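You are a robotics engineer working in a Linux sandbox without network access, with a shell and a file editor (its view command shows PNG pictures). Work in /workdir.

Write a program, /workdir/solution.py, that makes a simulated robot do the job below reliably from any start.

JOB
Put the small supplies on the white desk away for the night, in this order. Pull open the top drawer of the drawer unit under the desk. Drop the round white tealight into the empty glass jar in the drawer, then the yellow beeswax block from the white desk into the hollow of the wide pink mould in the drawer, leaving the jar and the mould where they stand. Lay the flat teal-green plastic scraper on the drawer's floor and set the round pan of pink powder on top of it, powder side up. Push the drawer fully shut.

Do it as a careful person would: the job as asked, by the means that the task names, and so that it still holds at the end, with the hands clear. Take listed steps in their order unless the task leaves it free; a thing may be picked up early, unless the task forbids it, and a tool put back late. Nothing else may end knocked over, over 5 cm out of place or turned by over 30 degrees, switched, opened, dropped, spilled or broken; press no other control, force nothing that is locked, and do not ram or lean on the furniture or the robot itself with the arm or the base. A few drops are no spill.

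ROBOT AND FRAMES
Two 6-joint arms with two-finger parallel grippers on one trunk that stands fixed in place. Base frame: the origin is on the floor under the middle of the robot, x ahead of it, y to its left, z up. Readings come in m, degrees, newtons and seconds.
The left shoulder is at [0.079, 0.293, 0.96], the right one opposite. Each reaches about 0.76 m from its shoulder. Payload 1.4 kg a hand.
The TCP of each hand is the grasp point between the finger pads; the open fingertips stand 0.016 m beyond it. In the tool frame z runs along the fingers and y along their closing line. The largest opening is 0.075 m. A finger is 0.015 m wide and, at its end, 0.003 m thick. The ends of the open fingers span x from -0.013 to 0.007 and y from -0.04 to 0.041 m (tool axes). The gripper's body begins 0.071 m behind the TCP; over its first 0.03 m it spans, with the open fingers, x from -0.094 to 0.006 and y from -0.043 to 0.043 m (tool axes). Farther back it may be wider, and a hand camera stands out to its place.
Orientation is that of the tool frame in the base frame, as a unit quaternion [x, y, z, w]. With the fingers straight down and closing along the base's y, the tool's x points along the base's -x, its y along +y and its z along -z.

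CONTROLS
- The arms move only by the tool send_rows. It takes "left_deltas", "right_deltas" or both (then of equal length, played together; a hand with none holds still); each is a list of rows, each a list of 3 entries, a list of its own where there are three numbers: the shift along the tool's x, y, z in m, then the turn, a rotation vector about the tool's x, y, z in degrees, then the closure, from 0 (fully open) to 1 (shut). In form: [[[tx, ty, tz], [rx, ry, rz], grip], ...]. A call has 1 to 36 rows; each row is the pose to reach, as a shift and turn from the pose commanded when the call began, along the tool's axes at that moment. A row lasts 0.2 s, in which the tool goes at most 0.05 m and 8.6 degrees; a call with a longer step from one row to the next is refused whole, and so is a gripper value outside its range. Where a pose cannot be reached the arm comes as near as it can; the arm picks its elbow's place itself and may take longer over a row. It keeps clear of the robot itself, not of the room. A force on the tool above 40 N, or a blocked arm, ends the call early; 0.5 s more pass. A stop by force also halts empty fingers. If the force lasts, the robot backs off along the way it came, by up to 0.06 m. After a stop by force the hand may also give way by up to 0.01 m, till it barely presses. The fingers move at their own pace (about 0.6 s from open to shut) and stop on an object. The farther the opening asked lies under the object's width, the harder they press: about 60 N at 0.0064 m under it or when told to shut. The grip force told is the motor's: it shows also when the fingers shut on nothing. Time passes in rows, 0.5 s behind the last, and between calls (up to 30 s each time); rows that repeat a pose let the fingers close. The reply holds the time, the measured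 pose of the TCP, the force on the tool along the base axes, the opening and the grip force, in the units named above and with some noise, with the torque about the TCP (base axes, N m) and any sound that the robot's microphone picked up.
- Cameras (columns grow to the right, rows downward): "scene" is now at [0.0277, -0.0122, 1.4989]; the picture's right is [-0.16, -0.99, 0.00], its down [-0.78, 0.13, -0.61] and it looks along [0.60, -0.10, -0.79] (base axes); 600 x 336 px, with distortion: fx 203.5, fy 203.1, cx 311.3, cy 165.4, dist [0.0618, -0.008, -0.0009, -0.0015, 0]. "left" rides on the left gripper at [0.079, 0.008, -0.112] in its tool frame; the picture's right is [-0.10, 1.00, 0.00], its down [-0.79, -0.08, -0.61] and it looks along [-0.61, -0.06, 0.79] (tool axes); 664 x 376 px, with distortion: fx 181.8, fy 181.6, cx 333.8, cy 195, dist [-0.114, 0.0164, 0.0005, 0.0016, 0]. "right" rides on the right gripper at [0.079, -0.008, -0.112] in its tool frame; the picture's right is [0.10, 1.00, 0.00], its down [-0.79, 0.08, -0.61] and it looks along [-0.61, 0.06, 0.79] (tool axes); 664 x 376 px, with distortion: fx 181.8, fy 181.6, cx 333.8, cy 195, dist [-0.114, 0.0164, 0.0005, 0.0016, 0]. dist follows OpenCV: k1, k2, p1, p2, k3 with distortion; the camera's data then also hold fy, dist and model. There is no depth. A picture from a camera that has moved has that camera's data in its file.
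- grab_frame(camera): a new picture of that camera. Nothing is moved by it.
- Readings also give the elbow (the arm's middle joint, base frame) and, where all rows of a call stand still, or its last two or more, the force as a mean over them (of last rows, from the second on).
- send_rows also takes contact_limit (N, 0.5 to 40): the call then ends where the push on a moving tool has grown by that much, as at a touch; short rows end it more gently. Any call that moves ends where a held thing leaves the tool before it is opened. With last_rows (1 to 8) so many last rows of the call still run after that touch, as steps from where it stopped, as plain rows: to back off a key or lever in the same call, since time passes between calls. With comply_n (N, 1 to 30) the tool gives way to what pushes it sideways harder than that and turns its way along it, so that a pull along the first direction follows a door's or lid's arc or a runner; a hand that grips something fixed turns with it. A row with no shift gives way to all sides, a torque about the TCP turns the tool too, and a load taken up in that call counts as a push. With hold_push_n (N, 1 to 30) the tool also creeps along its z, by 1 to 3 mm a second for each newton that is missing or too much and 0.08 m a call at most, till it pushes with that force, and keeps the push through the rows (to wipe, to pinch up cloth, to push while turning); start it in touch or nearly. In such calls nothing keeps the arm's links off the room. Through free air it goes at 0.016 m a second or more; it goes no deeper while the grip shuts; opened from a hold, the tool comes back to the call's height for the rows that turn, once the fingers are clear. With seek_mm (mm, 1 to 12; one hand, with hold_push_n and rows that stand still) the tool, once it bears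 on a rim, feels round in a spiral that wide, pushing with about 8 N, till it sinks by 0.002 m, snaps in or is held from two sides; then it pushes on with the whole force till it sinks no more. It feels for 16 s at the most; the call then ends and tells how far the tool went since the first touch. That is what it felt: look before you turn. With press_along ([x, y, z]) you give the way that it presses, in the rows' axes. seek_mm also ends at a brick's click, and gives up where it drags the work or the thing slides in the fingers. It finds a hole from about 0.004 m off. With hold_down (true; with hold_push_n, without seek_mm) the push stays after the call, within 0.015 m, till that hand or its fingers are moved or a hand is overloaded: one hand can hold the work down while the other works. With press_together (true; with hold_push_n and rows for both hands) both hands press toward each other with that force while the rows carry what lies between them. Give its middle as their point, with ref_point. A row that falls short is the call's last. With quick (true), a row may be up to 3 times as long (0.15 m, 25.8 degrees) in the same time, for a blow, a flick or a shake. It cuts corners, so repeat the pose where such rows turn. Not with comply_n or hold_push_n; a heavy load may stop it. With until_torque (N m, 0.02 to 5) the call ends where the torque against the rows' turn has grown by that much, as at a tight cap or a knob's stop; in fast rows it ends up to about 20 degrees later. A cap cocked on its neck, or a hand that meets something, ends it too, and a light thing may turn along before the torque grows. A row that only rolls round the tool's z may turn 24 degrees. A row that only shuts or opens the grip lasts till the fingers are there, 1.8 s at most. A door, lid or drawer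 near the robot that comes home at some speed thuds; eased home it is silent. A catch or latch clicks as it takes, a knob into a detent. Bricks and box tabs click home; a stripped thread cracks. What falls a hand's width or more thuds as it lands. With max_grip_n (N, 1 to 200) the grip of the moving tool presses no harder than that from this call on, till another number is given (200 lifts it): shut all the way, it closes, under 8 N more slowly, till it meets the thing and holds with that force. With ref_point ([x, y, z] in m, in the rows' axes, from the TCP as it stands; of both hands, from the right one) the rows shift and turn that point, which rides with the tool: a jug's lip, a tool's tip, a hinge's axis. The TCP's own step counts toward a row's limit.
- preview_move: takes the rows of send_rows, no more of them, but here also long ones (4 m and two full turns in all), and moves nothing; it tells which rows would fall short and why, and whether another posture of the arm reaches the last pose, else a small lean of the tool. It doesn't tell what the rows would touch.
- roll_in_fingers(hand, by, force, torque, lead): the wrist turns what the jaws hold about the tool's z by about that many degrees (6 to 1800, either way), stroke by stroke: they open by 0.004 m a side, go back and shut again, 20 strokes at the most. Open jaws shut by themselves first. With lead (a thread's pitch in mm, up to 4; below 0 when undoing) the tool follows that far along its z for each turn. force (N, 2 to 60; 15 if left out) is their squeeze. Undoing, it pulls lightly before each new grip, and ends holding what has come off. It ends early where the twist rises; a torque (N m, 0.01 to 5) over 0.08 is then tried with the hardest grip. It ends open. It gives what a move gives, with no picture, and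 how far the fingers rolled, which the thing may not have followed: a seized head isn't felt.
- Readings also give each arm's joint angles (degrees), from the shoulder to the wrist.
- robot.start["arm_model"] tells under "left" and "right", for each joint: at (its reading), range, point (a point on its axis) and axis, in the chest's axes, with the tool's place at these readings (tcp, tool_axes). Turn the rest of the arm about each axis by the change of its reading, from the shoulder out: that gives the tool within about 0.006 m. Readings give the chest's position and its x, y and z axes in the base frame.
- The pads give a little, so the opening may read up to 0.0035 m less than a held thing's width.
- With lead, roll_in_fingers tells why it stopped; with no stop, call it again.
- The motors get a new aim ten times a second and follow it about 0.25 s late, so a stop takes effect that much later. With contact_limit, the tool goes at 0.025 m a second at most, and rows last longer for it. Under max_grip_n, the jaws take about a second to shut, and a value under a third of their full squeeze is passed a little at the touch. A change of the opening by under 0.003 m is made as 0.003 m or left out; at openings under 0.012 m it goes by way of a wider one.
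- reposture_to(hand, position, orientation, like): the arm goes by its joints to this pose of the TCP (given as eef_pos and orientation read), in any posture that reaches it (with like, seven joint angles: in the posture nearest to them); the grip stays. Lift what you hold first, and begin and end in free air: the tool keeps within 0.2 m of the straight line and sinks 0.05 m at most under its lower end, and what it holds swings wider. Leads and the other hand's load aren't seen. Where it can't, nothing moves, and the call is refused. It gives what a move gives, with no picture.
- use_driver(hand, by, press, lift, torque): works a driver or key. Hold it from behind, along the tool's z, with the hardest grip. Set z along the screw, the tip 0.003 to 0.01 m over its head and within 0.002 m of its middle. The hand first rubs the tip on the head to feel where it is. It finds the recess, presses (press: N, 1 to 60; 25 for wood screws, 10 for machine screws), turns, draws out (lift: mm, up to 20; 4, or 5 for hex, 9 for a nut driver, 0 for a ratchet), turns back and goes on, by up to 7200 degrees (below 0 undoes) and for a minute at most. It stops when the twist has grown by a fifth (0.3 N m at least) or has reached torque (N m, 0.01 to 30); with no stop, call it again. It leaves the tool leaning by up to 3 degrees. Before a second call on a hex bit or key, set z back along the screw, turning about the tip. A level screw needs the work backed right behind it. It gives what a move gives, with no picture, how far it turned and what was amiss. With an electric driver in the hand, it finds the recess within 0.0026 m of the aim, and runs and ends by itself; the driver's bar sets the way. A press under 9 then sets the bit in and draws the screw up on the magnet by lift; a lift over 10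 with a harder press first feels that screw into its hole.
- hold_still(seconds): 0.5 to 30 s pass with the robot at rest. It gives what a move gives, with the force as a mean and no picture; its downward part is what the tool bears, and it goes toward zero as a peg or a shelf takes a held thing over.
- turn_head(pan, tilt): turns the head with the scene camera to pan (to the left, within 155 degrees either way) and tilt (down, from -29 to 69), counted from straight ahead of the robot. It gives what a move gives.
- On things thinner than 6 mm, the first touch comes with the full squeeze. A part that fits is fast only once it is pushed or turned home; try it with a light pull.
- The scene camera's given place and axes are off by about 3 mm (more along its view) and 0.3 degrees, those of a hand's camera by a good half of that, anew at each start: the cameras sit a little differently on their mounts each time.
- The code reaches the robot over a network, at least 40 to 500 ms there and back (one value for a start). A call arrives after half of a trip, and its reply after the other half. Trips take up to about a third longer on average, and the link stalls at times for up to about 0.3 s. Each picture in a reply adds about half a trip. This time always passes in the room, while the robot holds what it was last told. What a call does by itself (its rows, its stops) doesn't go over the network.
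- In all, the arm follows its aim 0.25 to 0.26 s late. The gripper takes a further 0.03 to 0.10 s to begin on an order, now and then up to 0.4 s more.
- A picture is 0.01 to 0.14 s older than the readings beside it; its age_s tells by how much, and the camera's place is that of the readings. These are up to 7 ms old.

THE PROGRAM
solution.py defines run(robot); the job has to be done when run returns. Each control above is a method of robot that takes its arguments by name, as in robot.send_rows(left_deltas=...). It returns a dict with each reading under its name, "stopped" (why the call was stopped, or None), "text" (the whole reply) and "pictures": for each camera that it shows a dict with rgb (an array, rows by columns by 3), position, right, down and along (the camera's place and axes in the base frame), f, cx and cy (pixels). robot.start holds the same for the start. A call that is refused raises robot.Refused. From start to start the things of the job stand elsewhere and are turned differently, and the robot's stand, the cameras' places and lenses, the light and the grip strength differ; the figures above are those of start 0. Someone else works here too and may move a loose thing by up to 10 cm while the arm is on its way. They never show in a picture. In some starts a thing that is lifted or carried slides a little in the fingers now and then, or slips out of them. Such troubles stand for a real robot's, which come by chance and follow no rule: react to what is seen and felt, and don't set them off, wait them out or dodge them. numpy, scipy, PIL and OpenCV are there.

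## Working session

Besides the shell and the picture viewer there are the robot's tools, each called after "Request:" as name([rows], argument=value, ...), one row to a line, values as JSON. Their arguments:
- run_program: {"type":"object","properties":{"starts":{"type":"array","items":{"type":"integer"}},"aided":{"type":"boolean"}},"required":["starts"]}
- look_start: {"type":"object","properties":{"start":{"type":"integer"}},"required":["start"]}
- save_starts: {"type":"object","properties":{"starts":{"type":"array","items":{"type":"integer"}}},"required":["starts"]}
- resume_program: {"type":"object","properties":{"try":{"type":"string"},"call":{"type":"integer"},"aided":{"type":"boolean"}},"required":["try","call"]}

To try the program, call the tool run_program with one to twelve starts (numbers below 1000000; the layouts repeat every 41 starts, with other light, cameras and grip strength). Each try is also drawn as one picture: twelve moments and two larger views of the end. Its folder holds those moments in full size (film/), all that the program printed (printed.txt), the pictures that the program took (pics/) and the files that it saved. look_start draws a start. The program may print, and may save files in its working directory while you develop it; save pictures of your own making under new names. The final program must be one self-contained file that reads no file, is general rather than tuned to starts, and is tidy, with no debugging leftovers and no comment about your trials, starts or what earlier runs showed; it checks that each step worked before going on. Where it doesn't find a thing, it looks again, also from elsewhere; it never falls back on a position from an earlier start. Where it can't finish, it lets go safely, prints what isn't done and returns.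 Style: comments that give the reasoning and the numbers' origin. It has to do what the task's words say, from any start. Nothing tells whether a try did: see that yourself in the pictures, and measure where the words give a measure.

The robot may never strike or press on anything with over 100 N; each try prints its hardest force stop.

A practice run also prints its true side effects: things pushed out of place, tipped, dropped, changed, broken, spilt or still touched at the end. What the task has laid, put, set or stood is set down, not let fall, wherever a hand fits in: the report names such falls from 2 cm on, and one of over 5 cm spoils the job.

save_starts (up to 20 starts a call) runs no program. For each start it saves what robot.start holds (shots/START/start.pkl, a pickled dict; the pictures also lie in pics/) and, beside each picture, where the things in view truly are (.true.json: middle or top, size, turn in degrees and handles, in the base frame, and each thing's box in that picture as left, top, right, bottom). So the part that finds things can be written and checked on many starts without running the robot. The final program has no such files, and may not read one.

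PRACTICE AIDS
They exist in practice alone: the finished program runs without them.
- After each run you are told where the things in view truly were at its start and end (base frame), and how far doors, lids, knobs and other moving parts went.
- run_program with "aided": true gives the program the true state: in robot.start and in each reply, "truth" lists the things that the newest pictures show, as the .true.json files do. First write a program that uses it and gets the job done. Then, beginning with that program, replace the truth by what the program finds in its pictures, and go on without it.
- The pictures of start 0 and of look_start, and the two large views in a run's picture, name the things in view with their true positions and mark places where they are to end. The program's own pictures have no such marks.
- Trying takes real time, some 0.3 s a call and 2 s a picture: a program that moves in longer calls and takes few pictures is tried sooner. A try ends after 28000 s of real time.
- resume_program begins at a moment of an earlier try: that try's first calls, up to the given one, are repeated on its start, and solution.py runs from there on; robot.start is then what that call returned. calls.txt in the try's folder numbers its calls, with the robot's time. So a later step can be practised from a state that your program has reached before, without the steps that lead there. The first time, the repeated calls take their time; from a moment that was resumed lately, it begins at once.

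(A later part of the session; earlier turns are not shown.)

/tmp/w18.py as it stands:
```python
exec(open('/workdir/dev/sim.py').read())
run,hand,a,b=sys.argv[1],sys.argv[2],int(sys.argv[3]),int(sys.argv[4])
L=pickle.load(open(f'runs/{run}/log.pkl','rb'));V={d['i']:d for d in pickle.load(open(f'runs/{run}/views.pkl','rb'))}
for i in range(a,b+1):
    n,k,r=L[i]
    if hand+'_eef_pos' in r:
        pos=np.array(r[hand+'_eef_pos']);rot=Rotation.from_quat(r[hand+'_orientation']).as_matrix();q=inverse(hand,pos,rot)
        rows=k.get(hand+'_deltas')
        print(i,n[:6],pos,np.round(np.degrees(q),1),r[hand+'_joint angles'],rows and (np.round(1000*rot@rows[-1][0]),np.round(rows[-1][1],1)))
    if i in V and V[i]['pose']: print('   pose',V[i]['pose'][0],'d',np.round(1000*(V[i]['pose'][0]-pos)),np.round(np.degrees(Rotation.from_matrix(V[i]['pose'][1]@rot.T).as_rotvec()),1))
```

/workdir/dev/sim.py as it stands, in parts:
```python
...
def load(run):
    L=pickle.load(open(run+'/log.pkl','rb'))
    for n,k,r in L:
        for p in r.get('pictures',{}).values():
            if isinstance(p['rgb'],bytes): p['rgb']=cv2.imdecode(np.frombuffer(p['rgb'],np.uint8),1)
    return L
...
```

```bash
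cd /workdir && cat src/p1*.py src/p2*.py; cat src/dev_log.py src/dev_a.py
```

```text
from contextlib import suppress

import cv2
import numpy as np
from scipy.ndimage import gaussian_filter, gaussian_filter1d, map_coordinates
from scipy.spatial.transform import Rotation

UP = np.array([0.0, 0.0, 1.0])
rad = np.radians


class Trouble(Exception):
    """A step that cannot be finished; the text says why."""


class NoWay(Trouble):
    """An arm cannot get to where it was to go."""


class Slipped(Exception):
    """What a hand carried is no longer in it."""


# ---------------------------------------------------------------- kinematics
# Link lengths are those of robot.start["arm_model"], brought to its zero posture. Joints are
# signed so that both arms share one model: azimuth, shoulder, elbow, wrist pitch, yaw and roll.
SIDE = {"left": 1.0, "right": -1.0}
UPPER, FORE, FORE_RISE, WRIST = 0.264, 0.245, 0.06, 0.074
WRIST_TO_TCP = np.array([0.044, 0.0, 0.1663])          # tool axes
LINK_TO_TOOL = np.array([[0, 0, 1.0], [0, 1, 0], [-1, 0, 0]])
# The joints' ranges less 3 degrees; the elbow stays 8 degrees short of straight (13.8).
Q_LOW = rad([-140, -60, 22, -85, -80, -115])
Q_HIGH = rad([140, 115, 168, 85, 80, 115])


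def turn(axis, angle):
    """Rotation matrices about x (0), y (1) or z (2), for any array of angles."""
    c, s = np.cos(angle), np.sin(angle)
    i, j = (axis + 1) % 3, (axis + 2) % 3
    m = np.zeros(np.shape(angle) + (3, 3))
    m[..., axis, axis] = 1
    m[..., i, i] = m[..., j, j] = c
    m[..., j, i], m[..., i, j] = s, -s
    return m


def unit(v):
    return v / np.maximum(np.linalg.norm(v, axis=-1, keepdims=True), 1e-12)


def wrap(angle, period=2 * np.pi):
    return (angle + period / 2) % period - period / 2


def apply(rot, v):
    return (rot @ np.asarray(v, float)[..., None])[..., 0]


def combos(*axes):
    """All combinations of the given values, as flat arrays."""
    return [g.ravel() for g in np.meshgrid(*axes, indexing="ij")]


def mount(hand):
    return np.array([0.06, 0.3 * SIDE[hand], 0.96])


def tool_axes(azimuth, pitch, yaw, roll):
    return turn(2, azimuth) @ turn(1, pitch) @ turn(2, yaw) @ turn(0, roll) @ LINK_TO_TOOL


def tool_angles(q):
    """The four angles that make up the tool's orientation."""
    return np.stack([q[..., 0], q[..., 1:4].sum(-1) - np.pi / 2, q[..., 4], q[..., 5]], -1)


def forward(hand, q):
    """TCP, tool axes and points along the links (shoulder, elbow, the forearm's root, wrist
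    pitch joint, wrist centre, wrist yaw motor)."""
    base = turn(2, q[..., 0])
    upper = base @ turn(1, q[..., 1])
    fore = upper @ turn(1, q[..., 2] - np.pi / 2)
    link = fore @ turn(1, q[..., 3])
    shoulder = mount(hand) + 0.02 * base[..., 0]
    elbow = shoulder + UPPER * upper[..., 2]
    root = elbow + FORE_RISE * fore[..., 2]
    pitch = root + FORE * fore[..., 0]
    wrist = pitch + WRIST * link[..., 0]
    rot = link @ turn(2, q[..., 4]) @ turn(0, q[..., 5]) @ LINK_TO_TOOL
    points = np.stack([shoulder, elbow, root, pitch, wrist, wrist + 0.052 * link[..., 2]], -2)
    return wrist + rot @ WRIST_TO_TCP, rot, points


def inverse(hand, pos, rot):
    """Joint angles, elbow up. Beyond the reach the elbow reads straight, which is out of range."""
    wrist = pos - rot @ WRIST_TO_TCP - mount(hand)
    azimuth = np.arctan2(wrist[..., 1], wrist[..., 0])
    m = turn(2, -azimuth) @ rot @ LINK_TO_TOOL.T
    pitch, roll = np.arctan2(-m[..., 2, 0], m[..., 0, 0]), np.arctan2(-m[..., 1, 2], m[..., 1, 1])
    yaw = np.arcsin(np.clip(m[..., 1, 0], -1, 1))
    r = np.hypot(wrist[..., 0], wrist[..., 1]) - 0.02 - WRIST * np.cos(pitch)
    z = wrist[..., 2] + WRIST * np.sin(pitch)
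    fore = np.hypot(FORE, FORE_RISE)
    bend = np.arccos(np.clip((r * r + z * z - UPPER ** 2 - fore ** 2) / (2 * UPPER * fore), -1, 1))
    shoulder = np.arctan2(r, z) - np.arctan2(fore * np.sin(bend), UPPER + fore * np.cos(bend))
    elbow = bend + np.arctan2(FORE_RISE, FORE)
    return np.stack([azimuth, shoulder, elbow, pitch - shoulder - elbow + np.pi / 2, yaw, roll], -1)


def slack(q):
    """How far the tightest joint is from its end; negative when out of range."""
    return np.minimum(q - Q_LOW, Q_HIGH - q).min(-1)


def wobble(q):
    """A cost for a stretched arm. The motors' aim scatters by half a millimetre, which a nearly
    straight elbow turns into degrees, and the joints' friction into a centimetre at the tool."""
    return np.where(q[..., 2] > rad(32), 0.2 / np.sin(np.clip(q[..., 2] - rad(13.8), 0.1, np.pi / 2)), np.inf)


def pointing(yaw, tilt):
    """Tool axes with a level closing line. The camera is on the side opposite to the heading
    `yaw`; a positive tilt swings the fingers toward that heading and lowers the camera."""
    return turn(2, yaw) @ turn(1, -np.asarray(tilt)) @ np.diag([-1.0, 1.0, -1.0])


def heading_of(rot):
    return np.arctan2(-rot[0, 1], rot[1, 1])


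def tilt_of(rot):
    return np.arctan2(-rot[2, 0], -rot[2, 2])


# ------------------------------------------------------------------ the room
# The furniture was measured in calibrated pictures. Its place and heading are found anew at
# every start. The desk frame has its origin on the floor under the shut top handle, with `a`
# the way the drawer opens, `u` along the desk's edge (toward its free end) and z up.
DESK_TOP, DESK_EDGE, DESK_END, DESK_START = 0.75, -0.002, 0.236, -0.98
CLEAR_DEPTH = 0.34                  # the strip in front of the cord, where the supplies lie
TRAVEL = 0.535                      # of the drawer
BAR_Z, BAR_WIDTH = 0.57, 0.012      # the handle
PANEL_FACE, PANEL_BACK, PANEL_FOOT, PANEL_TOP, PANEL_HALF = -0.04, -0.058, 0.504, 0.637, 0.2
FLOOR_Z, WALL_TOP, INNER_HALF, INNER_FRONT, INNER_BACK = 0.537, 0.608, 0.16, -0.068, -0.614
# Length, width, height and corner radius of the loose things.
SIZE = {"tealight": (0.038, 0.038, 0.017, 0.019), "block": (0.045, 0.03, 0.016, 0.002),
        "scraper": (0.075, 0.05, 0.007, 0.005), "pan": (0.05, 0.05, 0.012, 0.025),
        "jar": (0.063, 0.063, 0.068, 0.0315), "mould": (0.11, 0.11, 0.035, 0.015)}
SUPPLIES, VESSELS = ("tealight", "block", "scraper", "pan"), ("jar", "mould")
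BYSTANDERS = {"roller": DESK_TOP, "pegs": FLOOR_Z}      # a red tape roller and wooden pegs, and what they lie on
# Two layers, over the desk and in the drawer, hold the loose things wherever someone has moved them.
LAYERS = ("desk_layer", "drawer_layer")

# The hand as spheres (x, y, z, radius in tool axes), from pictures of it. A finger is a triangular
# plate that thickens from 3 mm at the tip to 24 mm at the root; its y counts from the pad.
TIP = 0.016
FINGER = np.array([[0.004, 0.002, 0.014, 0.002], [-0.004, 0.002, 0.014, 0.002],
                   [0.002, 0.005, -0.004, 0.005], [-0.017, 0.005, -0.004, 0.005],
                   [-0.001, 0.008, -0.026, 0.008], [-0.034, 0.008, -0.026, 0.008],
                   [-0.004, 0.012, -0.05, 0.012], [-0.045, 0.012, -0.05, 0.012],
                   [-0.083, 0.012, -0.062, 0.012]])
BODY = np.array([[x, y, -0.074, 0.014] for x in (-0.082, -0.044, -0.006) for y in (-0.032, 0, 0.032)]
                + [[-0.044, 0, z, 0.034] for z in (-0.105, -0.135, -0.17)]
                + [[-0.085, 0, -0.1, 0.016], [0.01, 0, -0.122, 0.012], [0.045, 0, -0.122, 0.012]])
CAMERA_BALL = np.array([0.086, 0.008, -0.121, 0.018])
SIGHT = np.array([-0.26, 0.0, 0.966])   # a line of sight that passes well clear of the fingertips
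TIPS = 8                            # the first spheres of a hand are those of its fingertips
# The arm as spheres: between which two points of forward(), how far along, and the radius.
LINKS = np.array([[5, 5, 0, 0.043], [3, 4, 0.5, 0.04], [3, 3, 0, 0.045], [2, 3, 0.8, 0.038],
                  [2, 3, 0.6, 0.038], [2, 3, 0.4, 0.038], [2, 3, 0.2, 0.04], [2, 2, 0, 0.045],
                  [1, 1, 0, 0.05], [0, 1, 0.75, 0.04]])


def rounded(length, width, corner, z, shift=0.0):
    """Points round a level rectangle with round corners; a circle if they are as large as can be."""
    angles = rad(np.arange(0, 360, 10) + 5)
    c, s = np.cos(angles), np.sin(angles)
    return np.stack([shift + np.sign(c) * (length / 2 - corner) + corner * c,
                     np.sign(s) * (width / 2 - corner) + corner * s, np.full(len(c), z)], 1)


def circle(radius, z):
    return rounded(2 * radius, 2 * radius, radius, z)


class Thing:
    """A loose thing: the middle of its foot (base frame) and the heading of its long side."""

    def __init__(self, name, pos, yaw=0.0, size=None):
        self.name, self.pos, self.yaw = name, np.array(pos, float), float(yaw)
        self.length, self.width, self.height, self.corner = size or SIZE[name]
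        self.round = self.width == 2 * self.corner

    def outline(self, margin=0.0):
        """Points round its foot and its top, widened by a margin."""
        rings = [rounded(self.length + 2 * margin, self.width + 2 * margin, self.corner + margin, z)[1::3]
                 for z in (0.0, self.height)]
        return self.pos + np.vstack(rings) @ turn(2, self.yaw).T

    def solid(self):
        return (*self.pos[:2], self.yaw, self.length / 2, self.width / 2, self.corner,
                self.pos[2], self.pos[2] + self.height)


def distance(points, solid):
    """Signed distance to an upright prism (x, y, yaw, half length, half width, corner radius,
    bottom, top)."""
    x, y, yaw, half_l, half_w, corner, low, high = solid
    dx, dy, c, s = points[..., 0] - x, points[..., 1] - y, np.cos(yaw), np.sin(yaw)
    a = np.abs(c * dx + s * dy) - (half_l - corner)
    b = np.abs(c * dy - s * dx) - (half_w - corner)
    flat = np.sqrt(np.maximum(a, 0) ** 2 + np.maximum(b, 0) ** 2) + np.minimum(np.maximum(a, b), 0) - corner
    tall = np.maximum(low - points[..., 2], points[..., 2] - high)
    return np.sqrt(np.maximum(flat, 0) ** 2 + np.maximum(tall, 0) ** 2) + np.minimum(np.maximum(flat, tall), 0)


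class World:
    """What is known of the room."""

    def __init__(self):
        self.origin, self.heading = None, 0.0
        self.opening = 0.0
        self.things = {}

    @property
    def axes(self):
        return turn(2, self.heading)

    def point(self, a, u, z):
        return self.origin + np.stack(np.broadcast_arrays(a, u, z), -1) @ self.axes.T

    def local(self, points):
        return (points - self.origin) @ self.axes

    def box(self, a0, a1, u0, u1, z0, z1):
        x, y, _ = self.point((a0 + a1) / 2, (u0 + u1) / 2, 0.0)
        return x, y, self.heading, (a1 - a0) / 2, (u1 - u0) / 2, 0.0, z0, z1

    def in_drawer(self, pos):
        return pos[2] < PANEL_TOP

    def above(self, pos, rise=None):
        """The hand's way to and from a pose: its point `rise` higher, or else its end, which is 50 mm
        higher and has the fingertips and what they hold clear of the drawer's layer. From the back of
        the drawer it slants out from under the desk."""
        whole = np.maximum(0.05, WALL_TOP + TIP + 0.015 - pos[..., 2:])
        outward = np.clip(0.6 * (0.1 - self.local(pos)[..., :1]), 0, 0.045) * (pos[..., 2:] < 0.7)
        return pos + (whole if rise is None else rise) * (UP + outward / whole * self.axes[:, 0])

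    def overhang(self, points):
        """How far points are from being well over the desk or the open drawer."""
        flat = points * [1, 1, 0]
        return np.maximum(0, np.minimum(
            distance(flat, self.box(-CLEAR_DEPTH, -0.04, DESK_START, DESK_END - 0.04, -1, 1)),
            distance(flat, self.box(-0.1, self.opening + INNER_FRONT - 0.04, -0.11, 0.11, -1, 1))))

    def slide_to(self, opening):
        """Note the drawer's new opening; what stands in it rides along."""
        for thing in self.things.values():
            if self.in_drawer(thing.pos):
                thing.pos = thing.pos + (opening - self.opening) * self.axes[:, 0]
        self.opening = opening

    def solids(self, skip=()):
        """The obstacles by name: the furniture, the loose things and the robot's own stand, which is
        as large as preview_move shows it to be, and 6 mm more for the readings' errors."""
        found = {"platform": (0, 0, 0, 0.166, 0.436, 0, 0.785, 0.9), "column": (0, 0, 0, 0.08, 0.11, 0.02, 0, 1.6)}
        found.update({hand + "_foot": (*mount(hand)[:2], 0, 0.06, 0.06, 0.06, 0.9, 1.0) for hand in SIDE})
        if self.origin is not None:
            s = self.opening
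            found.update(
                desk=self.box(-1.0, DESK_EDGE, -1.6, DESK_END, 0.725, DESK_TOP),
                desk_layer=self.box(-CLEAR_DEPTH, DESK_EDGE, -0.6, DESK_END, DESK_TOP, DESK_TOP + 0.018),
                cord=self.box(-0.39, -CLEAR_DEPTH, -0.5, 0.2, DESK_TOP, 0.76),
                clutter=self.box(-1.0, -0.385, -1.6, DESK_END, DESK_TOP, 0.875),
                shelf=self.box(-1.0, -0.68, -1.6, 0.0, DESK_TOP, 1.25),
                side_desk=self.box(-0.33, 1.2, -1.6, DESK_START, 0.0, 0.9),
                unit=self.box(-0.7, PANEL_FACE, -0.205, DESK_END, 0.0, 0.65),
                low_handle=self.box(PANEL_FACE, 0.006, -0.085, 0.085, 0.39, 0.42),
                panel=self.box(s + PANEL_BACK, s + PANEL_FACE, -PANEL_HALF, PANEL_HALF, PANEL_FOOT, PANEL_TOP),
                handle=self.box(s + PANEL_FACE, s + 0.006, -0.085, 0.085, BAR_Z - 0.006, BAR_Z + 0.006))
            if s > 0.02:
                found.update(
                    floor=self.box(PANEL_FACE, s + PANEL_FACE, -0.175, 0.175, 0.51, FLOOR_Z),
                    drawer_layer=self.box(PANEL_FACE, s + INNER_FRONT, -INNER_HALF, INNER_HALF, FLOOR_Z, WALL_TOP),
                    front_wall=self.box(s + INNER_FRONT, s + PANEL_BACK, -0.175, 0.175, 0.51, WALL_TOP),
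                    near_wall=self.box(PANEL_FACE, s + PANEL_FACE, -0.175, -INNER_HALF, 0.51, WALL_TOP),
                    far_wall=self.box(PANEL_FACE, s + PANEL_FACE, INNER_HALF, 0.175, 0.51, WALL_TOP))
        found.update({name: thing.solid() for name, thing in self.things.items()})
        return {name: solid for name, solid in found.items() if name not in skip}




# ---- development only
import pickle as _pk, time as _tm, traceback as _tb, copy as _cp
NAMES={'tealight':'tealight','yellow beeswax block':'block','green plastic wax scraper':'scraper','pan of pink mica':'pan','red glue tape roller':'roller','spare candle jar':'jar','flat pink lotus mould':'mould'}
class _Spy:
    def __init__(s, robot):
        s._r = robot; s.log = [("start", {}, robot.start)]; s.start = robot.start; s.Refused = robot.Refused
        s.truth = {}; s._t(robot.start); s.f = open("trace.txt", "w"); s.views = []; s.notes = []
    def _t(s, r):
        for t in r.get("truth") or []:
            d = s.truth.get("top drawer unit drawer")
            if t["name"] == "yellow beeswax block" and d and np.cross(d["axis"], np.subtract(t["centre"], d["centre"]))[2] < -0.9: continue
            s.truth[t["name"]] = t
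    def __getattr__(s, name):
        def call(**k):
            r = getattr(s._r, name)(**k); s.log.append((name, k, r)); s._t(r)
            extra = [l for l in r["text"].split("\n") if not l.startswith(("left_", "right_", "chest", "head", "time_s", "taken", "stops so")) and "allow" not in l]
            h = "left" if "left_deltas" in k else "right" if "right_deltas" in k else k.get("hand")
            if h and h + "_eef_pos" in r:
                s.f.write(f"  #{len(s.log)-1} {r['time_s']} {h[0]} n={len(k.get(h+'_deltas', []))} {r[h+'_eef_pos']} F{r[h+'_force']} w={r[h+'_width']} g={r[h+'_grip_force']} {r['stopped'] or ''} {extra or ''}\n")
                if r['stopped'] or extra: s.say("!!", len(s.log)-1, r['stopped'] or '', extra or '')
            else: s.f.write(f"  #{len(s.log)-1} {name} {k} {extra or ''}\n")
            s.f.flush(); return r
        return call
    def say(s, *a):
        if a[0] == "look": return
        s.f.write(" ".join(str(x) for x in a) + "\n"); s.f.flush()
    def dump(s):
        for n, k, r in s.log:
            for p in r.get("pictures", {}).values():
                if "rgb" in p and not isinstance(p["rgb"], bytes): p["rgb"] = cv2.imencode(".png", p["rgb"])[1].tobytes()
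        _pk.dump(s.log, open("log.pkl", "wb")); _pk.dump(s.views, open("views.pkl", "wb"))
_look = Job.look
def _l(self, arm=None, target=None, ignore=()):
    w, R = self.world, self.robot
    before = {n: dict(t.__dict__) for n, t in _cp.deepcopy(w.things).items()}; t0 = _tm.process_time()
    sight = _look(self, arm, target, ignore); v = sight.view
    T = {NAMES[k]: dict(t) for k, t in R.truth.items() if k in NAMES}
    d = {k: x for k, x in v.__dict__.items() if k not in ("rgb", "grey", "hidden")}; d["hidden"] = cv2.imencode(".png", v.hidden)[1].tobytes()
    R.views.append(dict(i=len(R.log) - 1, cam=arm.hand if arm else "scene", v=d, origin=w.origin, heading=w.heading, opening=w.opening, T=T, before=before,
        after={n: dict(t.__dict__) for n, t in _cp.deepcopy(w.things).items()}, seen=sight.seen, sought=list(self.sought), missing=list(self.missing), ignore=ignore,
        pose=arm and arm.pose(), shift=arm and arm.shift.copy(), width=arm and arm.width, load=arm and arm.load and dict(name=arm.load.thing.name, middle=arm.load.middle.copy(), shape=arm.load.shape)))
    def err(n):
        if n not in T or n not in w.things: return ""
        return str(np.round(1000 * (w.things[n].pos[:2] - T[n]["centre"][:2])).astype(int)).replace(" ", ",").replace(",,", ",").replace("[,", "[")
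    R.say("L%d" % (len(R.log) - 1), arm.hand[0] if arm else "head", *[n[:3] + err(n) for n in self.sought if n in sight.seen], *[n[:3] for n in BYSTANDERS if n in w.things],
          "sh" + str(np.round(1000 * arm.shift).astype(int)) if arm else "", "%.1fs" % (_tm.process_time() - t0))
    return sight
Job.look = _l
np.set_printoptions(precision=4, suppress=True, linewidth=200)
_run = run
def run(robot):
    robot = _Spy(robot)
    try: _run(robot)
    except Exception: print(_tb.format_exc()[-600:]); robot.say(_tb.format_exc())
    robot.dump()
```

```bash
cd /workdir && python3 /tmp/w18.py 029_start162463 left 312 328; grep -E '^  #(31[5-9]|32[0-9]|2[0-4]) ' runs/029_start162463/trace.txt | cut -c1-200; cat > /tmp/w19.py <<'E'
exec(open('/workdir/dev/sim.py').read())
run,a,b=sys.argv[1],int(sys.argv[2]),int(sys.argv[3])
L=pickle.load(open(f'runs/{run}/log.pkl','rb'))
for i in range(a,b+1):
    n,k,r=L[i]
    for t in r.get('truth') or []:
        if t['name']=='top drawer unit drawer': print(i,n,t['now'])
E
python3 /tmp/w19.py 029_start162463 310 337;  python3 /tmp/w19.py 029_start162463 15 30
```

```text
312 send_r [0.069 0.527 1.027] [87.7 -5.5 98.2 80.3  0.1 -0.2] [-87.7, -5.4, 0.0, 98.2, 80.4, 90.0, 0.2] (array([0., 0., 0.]), array([0., 0., 0.]))
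313 send_r [ 0.412 -0.089  0.598] [-57.8  81.3  75.3 -10.2  30.1  10.8] [57.8, 81.2, 0.0, 75.3, -10.3, 120.0, -10.8] (array([-207.,  281., -749.]), array([ 32.9, -49.1, 134.6]))
314 hold_s [ 0.412 -0.088  0.597] [-57.7  81.4  75.3 -10.4  30.   10.9] [57.7, 81.4, 0.0, 75.1, -10.3, 120.1, -10.9] None
315 hold_s [ 0.412 -0.088  0.597] [-57.8  81.5  75.1 -10.3  30.2  10.8] [57.7, 81.4, 0.0, 75.1, -10.3, 120.1, -10.9] None
317 send_r [ 0.434 -0.092  0.573] [-55.8  88.8  64.1  -7.   29.1  12.1] [55.8, 88.8, 0.0, 64.0, -6.9, 119.0, -12.2] (array([ 19.,  -4., -26.]), array([0.8, 0.9, 0.1]))
318 send_r [ 0.451 -0.097  0.554] [-54.5  96.1  51.8  -2.3  28.3  13.1] [54.6, 96.0, 0.0, 51.9, -2.3, 118.3, -13.1] (array([ 17.,  -6., -17.]), array([0.2, 0. , 0. ]))
319 send_r [ 0.452 -0.096  0.555] [-54.4  96.   51.9  -2.3  28.5  13.6] [54.4, 96.1, 0.0, 51.6, -2.1, 118.5, -13.6] (array([0., 0., 0.]), array([0., 0., 0.]))
320 send_r [0.604 0.05  0.546] [-29.3 100.8  42.7  -3.7   8.5  32.4] [29.3, 100.8, 0.0, 42.7, -3.7, 98.5, -32.4] (array([164., 157., -23.]), array([ 2.4, -0.7, -2. ]))
321 send_r [0.61  0.053 0.545] [-28.5 102.1  39.7  -2.1   7.6  32.8] [28.5, 102.1, 0.0, 39.9, -2.3, 97.6, -32.8] (array([ 6.,  6., -0.]), array([-0., -0.,  0.]))
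322 send_r [0.613 0.056 0.544] [-28.  102.8  38.4  -1.6   6.7  32.9] [28.0, 102.7, 0.0, 38.6, -1.7, 96.8, -33.0] (array([ 6.,  6., -0.]), array([ 0.,  0., -0.]))
323 send_r [0.619 0.059 0.544] [-27.2 104.3  35.1  -0.2   5.7  33.2] [27.2, 104.2, 0.0, 35.2, -0.2, 95.7, -33.3] (array([ 6.,  6., -0.]), array([0., 0., 0.]))
324 send_r [0.627 0.064 0.542] [-25.9 106.1  32.    0.4   3.9  33.7] [25.9, 106.1, 0.0, 31.8, 0.5, 93.9, -33.7] (array([ 6.,  5., -0.]), array([ 0.,  0., -0.]))
325 send_r [0.633 0.068 0.537] [-25.1 109.6  26.3   1.6   2.8  34. ] [25.1, 109.6, 0.0, 26.2, 1.7, 92.7, -34.1] (array([ 6.,  5., -1.]), array([ 0., -0.,  0.]))
326 send_r [0.603 0.084 0.496] [-24.7 116.6  18.6   8.6   2.1  34.7] [24.7, 116.5, 0.0, 18.8, 8.4, 92.1, -34.6] (array([ 6.,  5., -1.]), array([-0., -0., -0.]))
327 send_r [0.635 0.08  0.544] [-24.  103.6  38.7  -6.6   2.9  34.5] [24.0, 103.5, 0.0, 38.9, -6.7, 93.0, -34.5] (array([-27.,  16., -39.]), array([3.8, 4.9, 0.6]))
328 repost [0.662 0.077 0.582] [-23.9 100.6  38.8  -8.6   4.9  35. ] [23.9, 100.7, 0.0, 38.9, -8.8, 94.9, -35.0] None
  #20 36.0 l n=9 [0.6262, 0.0691, 0.5447] F[-9.4, 3.1, 8.9] w=0.0421 g=0.0  
  #21 39.3 l n=7 [0.6276, 0.0698, 0.5454] F[-3.0, 1.0, 3.5] w=0.0117 g=37.0  
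  #22 40.7 l n=12 [0.6126, 0.0546, 0.5453] F[-10.8, 2.3, 6.0] w=0.012 g=36.7 stopped in row 4 (left hand): the force on the tool passed its limit at 40 N (the readings are from after the stop); the co
  #23 41.6 l n=0 [0.6119, 0.0548, 0.5459] F[-1.1, 1.4, 1.6] w=0.0117 g=36.4  
  #24 42.9 l n=3 [0.6122, 0.0555, 0.5454] F[-10.5, 4.1, 9.3] w=0.012 g=36.6  
  #315 hold_still {'seconds': 0.5} 
  #316 grab_frame {'camera': 'left'} 
  #317 591.2 l n=7 [0.4336, -0.0917, 0.573] F[-3.4, 3.5, 3.9] w=0.0429 g=0.1  
  #318 593.5 l n=8 [0.4505, -0.0973, 0.5543] F[-2.8, 4.8, 4.3] w=0.0429 g=0.1  
  #319 596.8 l n=7 [0.452, -0.0962, 0.5554] F[-2.7, 1.4, 3.0] w=0.0117 g=38.7  
  #320 600.5 l n=15 [0.6039, 0.0498, 0.546] F[-5.2, -1.6, 2.5] w=0.0117 g=39.2  
  #321 602.4 l n=6 [0.6098, 0.0533, 0.5452] F[-8.3, -0.9, 5.2] w=0.0117 g=39.2  
  #322 604.3 l n=6 [0.6128, 0.0555, 0.5445] F[-8.4, 0.2, 4.6] w=0.0117 g=39.2  
  #323 606.4 l n=6 [0.6192, 0.0585, 0.5443] F[2.6, -6.5, 0.2] w=0.0117 g=39.3  
  #324 608.4 l n=6 [0.6268, 0.064, 0.5425] F[9.8, -9.8, -3.7] w=0.0117 g=39.3  
  #325 610.3 l n=6 [0.6326, 0.0677, 0.5368] F[11.5, -8.5, -6.0] w=0.0117 g=38.6  
  #326 612.2 l n=6 [0.6028, 0.0841, 0.4956] F[9.4, -9.1, -13.3] w=0.0117 g=39.2  
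  #327 613.9 l n=6 [0.6351, 0.0804, 0.5444] F[-6.5, 4.0, 5.3] w=0.0 g=3.9 stopped in row 3 (left hand): the force on the tool passed its limit at 114 N (the readings are from after the stop); the comm
  #328 614.8 l n=0 [0.6616, 0.0768, 0.5815] F[-15.2, 7.5, 15.4] w=0.0 g=3.8  ['heard: click']
  #329 615.6 l n=3 [0.6737, 0.082, 0.5998] F[-10.3, 5.6, 7.6] w=0.0 g=0.1 stopped in row 1 (left hand): the force on the tool passed its limit at 40 N (the readings are from after the stop); the comma
310 grab_frame 0.2473
311 send_rows 0.2473
312 send_rows 0.2473
313 send_rows 0.2473
314 hold_still 0.2473
315 hold_still 0.2473
316 grab_frame 0.2473
317 send_rows 0.2473
318 send_rows 0.2473
319 send_rows 0.2473
320 send_rows 0.0343
321 send_rows 0.0279
322 send_rows 0.0246
323 send_rows 0.0188
324 send_rows 0.0099
325 send_rows 0.0035
326 send_rows 0.0014
327 send_rows 0.0048
328 reposture_to 0.0004
329 send_rows -0.0
330 reposture_to -0.0
331 send_rows 0.002
332 reposture_to 0.0008
333 send_rows 0.0011
334 reposture_to 0.0011
335 send_rows 0.0011
336 send_rows 0.0011
337 send_rows 0.0011
15 send_rows 0.0
16 send_rows 0.0
17 hold_still 0.0
18 grab_frame 0.0
19 send_rows 0.0
20 send_rows 0.0
21 send_rows 0.0001
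22 send_rows 0.0223
23 reposture_to 0.0223
24 send_rows 0.0223
25 send_rows 0.0222
26 send_rows 0.0222
27 hold_still 0.0222
28 grab_frame 0.0222
29 send_rows 0.0222
30 send_rows 0.0222
```

```bash
cd /workdir && cat dev/sim.py | head -40; cat /tmp/t4.py; cat > /tmp/w20.py <<'E'
exec(open('/workdir/dev/sim.py').read())
import os
for f in sorted(glob.glob('/workdir/runs/02[3-9]*/log.pkl')):
    L=pickle.load(open(f,'rb'));out=[];cur=None
    for i,(n,k,r) in enumerate(L):
        if k.get('max_grip_n')==40:
            h='left' if 'left_deltas' in k else 'right';cur=[h,[],[],0]
        if cur and cur[0]+'_joint angles' in r:
            cur[1].append(r[cur[0]+'_joint angles'][3]);cur[3]+=k.get('contact_limit',0)>0
            if r[cur[0]+'_width']>0.03:
                out.append('%s %.0f-%.0f n%d'%(cur[0][0],cur[1][0],min(cur[1]),cur[3]));cur=None
    if min(float(o.split('-')[1].split()[0]) for o in out)<48: print(os.path.basename(os.path.dirname(f)),' | '.join(out))
E
python3 /tmp/w20.py
```

```text
import sys,pickle,json,glob,time
exec(''.join(open(f).read() for f in sorted(glob.glob('/workdir/src/p*.py'))))
np.set_printoptions(precision=3,suppress=True,linewidth=200)
NAMES={'tealight':'tealight','yellow beeswax block':'block','green plastic wax scraper':'scraper','pan of pink mica':'pan','red glue tape roller':'roller','spare candle jar':'jar','flat pink lotus mould':'mould'}
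SZ={'roller':(.08,.038,.016,.012),'pegs':(.09,.09,.015,.002)}
class Fake:
    def __init__(s,n): s.start=pickle.load(open(f'/workdir/shots/{n}/start.pkl','rb'))
def truth(s):
    th={}
    for c in ['scene','left','right']:
        for t in json.load(open(f'/workdir/shots/{s}/pics/000_{c}.true.json'))['things']: th[t['name']]=t
    return th
def fill(w,T):
    dr=T['top drawer unit drawer'];w.heading=np.arctan2(dr['axis'][1],dr['axis'][0]);w.opening=dr['now']
    w.origin=np.array(dr['handles'][0])-w.axes[:,0]*dr['now'];w.origin[2]=0
    for k,n in NAMES.items():
        if k in T: w.things[n]=Thing(n,[*T[k]['centre'][:2],T[k]['foot_top_z'][0]],rad(T[k]['yaw']),SZ.get(n))
def setup(s):
    w=World();fill(w,truth(s));r=Fake(s);A=[Arm(r,h,w) for h in SIDE];A[0].other,A[1].other=A[1],A[0]
    for a in A: a.q=parked(a.hand)
    return w,A
def load(run):
    L=pickle.load(open(run+'/log.pkl','rb'))
    for n,k,r in L:
        for p in r.get('pictures',{}).values():
            if isinstance(p['rgb'],bytes): p['rgb']=cv2.imdecode(np.frombuffer(p['rgb'],np.uint8),1)
    return L
def replay(run):
    """yield (index, camera, view, world(truth), arms, truthdict) for each picture of a run"""
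    L=load(run);class_=type('R',(),{'start':L[0][2]});w=World();A=[Arm(class_,h,w) for h in SIDE];A[0].other,A[1].other=A[1],A[0];T={}
    for i,(n,k,r) in enumerate(L):
        for t in r.get('truth') or []:
            d=T.get('top drawer unit drawer')
            if t['name']=='yellow beeswax block' and d and np.cross(d['axis'],np.subtract(t['centre'],d['centre']))[2]<-0.9: continue
            T[t['name']]=t
        if 'top drawer unit drawer' in T: fill(w,T)
        if 'left_eef_pos' in r:
            for a in A: a.note(r)
        if n=='grab_frame':
            c=k['camera'];p=r['pictures'][c]
exec(open('/workdir/dev/sim.py').read())
def job(s):
    w,A=setup(s)
    w.things['jar']=Thing('jar',w.point(-.38,.095,FLOOR_Z));w.things['mould']=Thing('mould',w.point(-.504,-.05,FLOOR_Z));w.things['pegs']=Thing('pegs',w.point(-.155,-.108,FLOOR_Z),w.heading,SZ['pegs'])
    w.slide_to(.535);out=[];t0=time.time()
    for n in ('tealight','block','scraper','pan'):
        if n not in w.things: out.append(n+' unseen');continue
        t=w.things[n];staged=False;t.pos[2]=DESK_TOP
        for _ in range(4):
          try:
            m=plan_move(A,w,t,staged)
            if m is None:
                d=plan_drag(A,w,t,[])
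                out.append(f"drag{n[0]} {d[0].hand[0]} {np.linalg.norm(d[3]):.2f} {np.abs(d[2][2]).round(2)}");t.pos=t.pos+d[3];continue
            out.append(f"{n[0]}{'' if m.final else '-stage'} {m.arm.hand[0]}{np.degrees(m.tilt):.0f}/{np.degrees(m.end_tilt):.0f}")
            t.pos=m.foot.copy();t.yaw+=m.end_heading-m.heading;staged=True
            if m.final: break
          except Trouble as e: out.append(str(e).upper());break
        if n in('tealight','block'): del w.things[n]
    return f"{s} {round(np.degrees(w.heading))} "+' | '.join(out)+' %.0fs'%(time.time()-t0)
import multiprocessing as mp
with mp.Pool(2) as p:
    for r in p.imap(job,[int(x) for x in sys.argv[1:]] or range(40)): print(r)
024_start0 r 34-34 n0 | r 71-71 n0 | r 84-75 n0 | l 43-43 n0
024_start19 l 56-56 n0 | r 74-74 n0 | r 93-80 n0 | l 48-39 n0
024_start21 l 52-52 n0 | r 70-70 n0 | r 93-89 n0 | l 58-47 n0
024_start22 l 42-42 n0 | l 89-79 n0 | l 101-49 n0
024_start3 r 37-37 n0 | r 72-72 n0 | r 109-48 n0
025_start22 l 41-41 n0
025_start25 r 42-42 n0 | r 106-45 n0
025_start31 r 30-30 n0 | r 88-79 n0 | l 48-42 n0
026_start22 l 35-35 n6 | l 90-79 n0 | l 102-52 n3
026_start31 r 32-32 n0 | r 69-69 n5 | r 86-80 n0 | l 48-42 n4
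026_start32 l 58-58 n0 | r 83-83 n4 | r 95-81 n0 | l 54-43 n4
026_start33 r 52-52 n8 | r 105-42 n5
026_start35 l 96-56 n0 | r 46-46 n7 | r 82-56 n0 | l 53-53 n4
026_start37 r 37-37 n0 | r 32-32 n7 | r 82-57 n0 | l 74-74 n4
026_start38 l 94-50 n0 | r 60-45 n8 | r 82-56 n0 | l 53-53 n4
027_start34 r 58-58 n9 | r 57-47 n4
027_start37 r 36-36 n0 | r 33-33 n8
027_start8 r 40-40 n7 | r 60-54 n0 | l 63-63 n4
028_start294007 r 39-39 n7 | r 80-61 n0 | l 55-55 n3
028_start310207 l 56-56 n0 | r 70-70 n5 | r 94-83 n0 | l 54-43 n4
028_start464459 r 54-54 n8 | r 103-43 n4
028_start559175 r 47-47 n0 | r 70-70 n6 | r 87-72 n0 | l 54-50 n4
029_start134391 r 56-38 n8 | r 60-50 n4
029_start162463 l 51-51 n0 | r 45-45 n0 | r 76-76 n3 | r 93-89 n0
029_start398271 l 86-45 n0 | r 66-66 n7 | r 68-64 n0 | l 62-62 n4
029_start567122 l 58-58 n0 | r 36-36 n0 | r 65-65 n5 | r 94-75 n0 | l 52-42 n4
029_start672873 l 41-41 n6 | l 89-78 n0 | l 103-53 n3
029_start682150 r 51-51 n8 | r 105-40 n5
```

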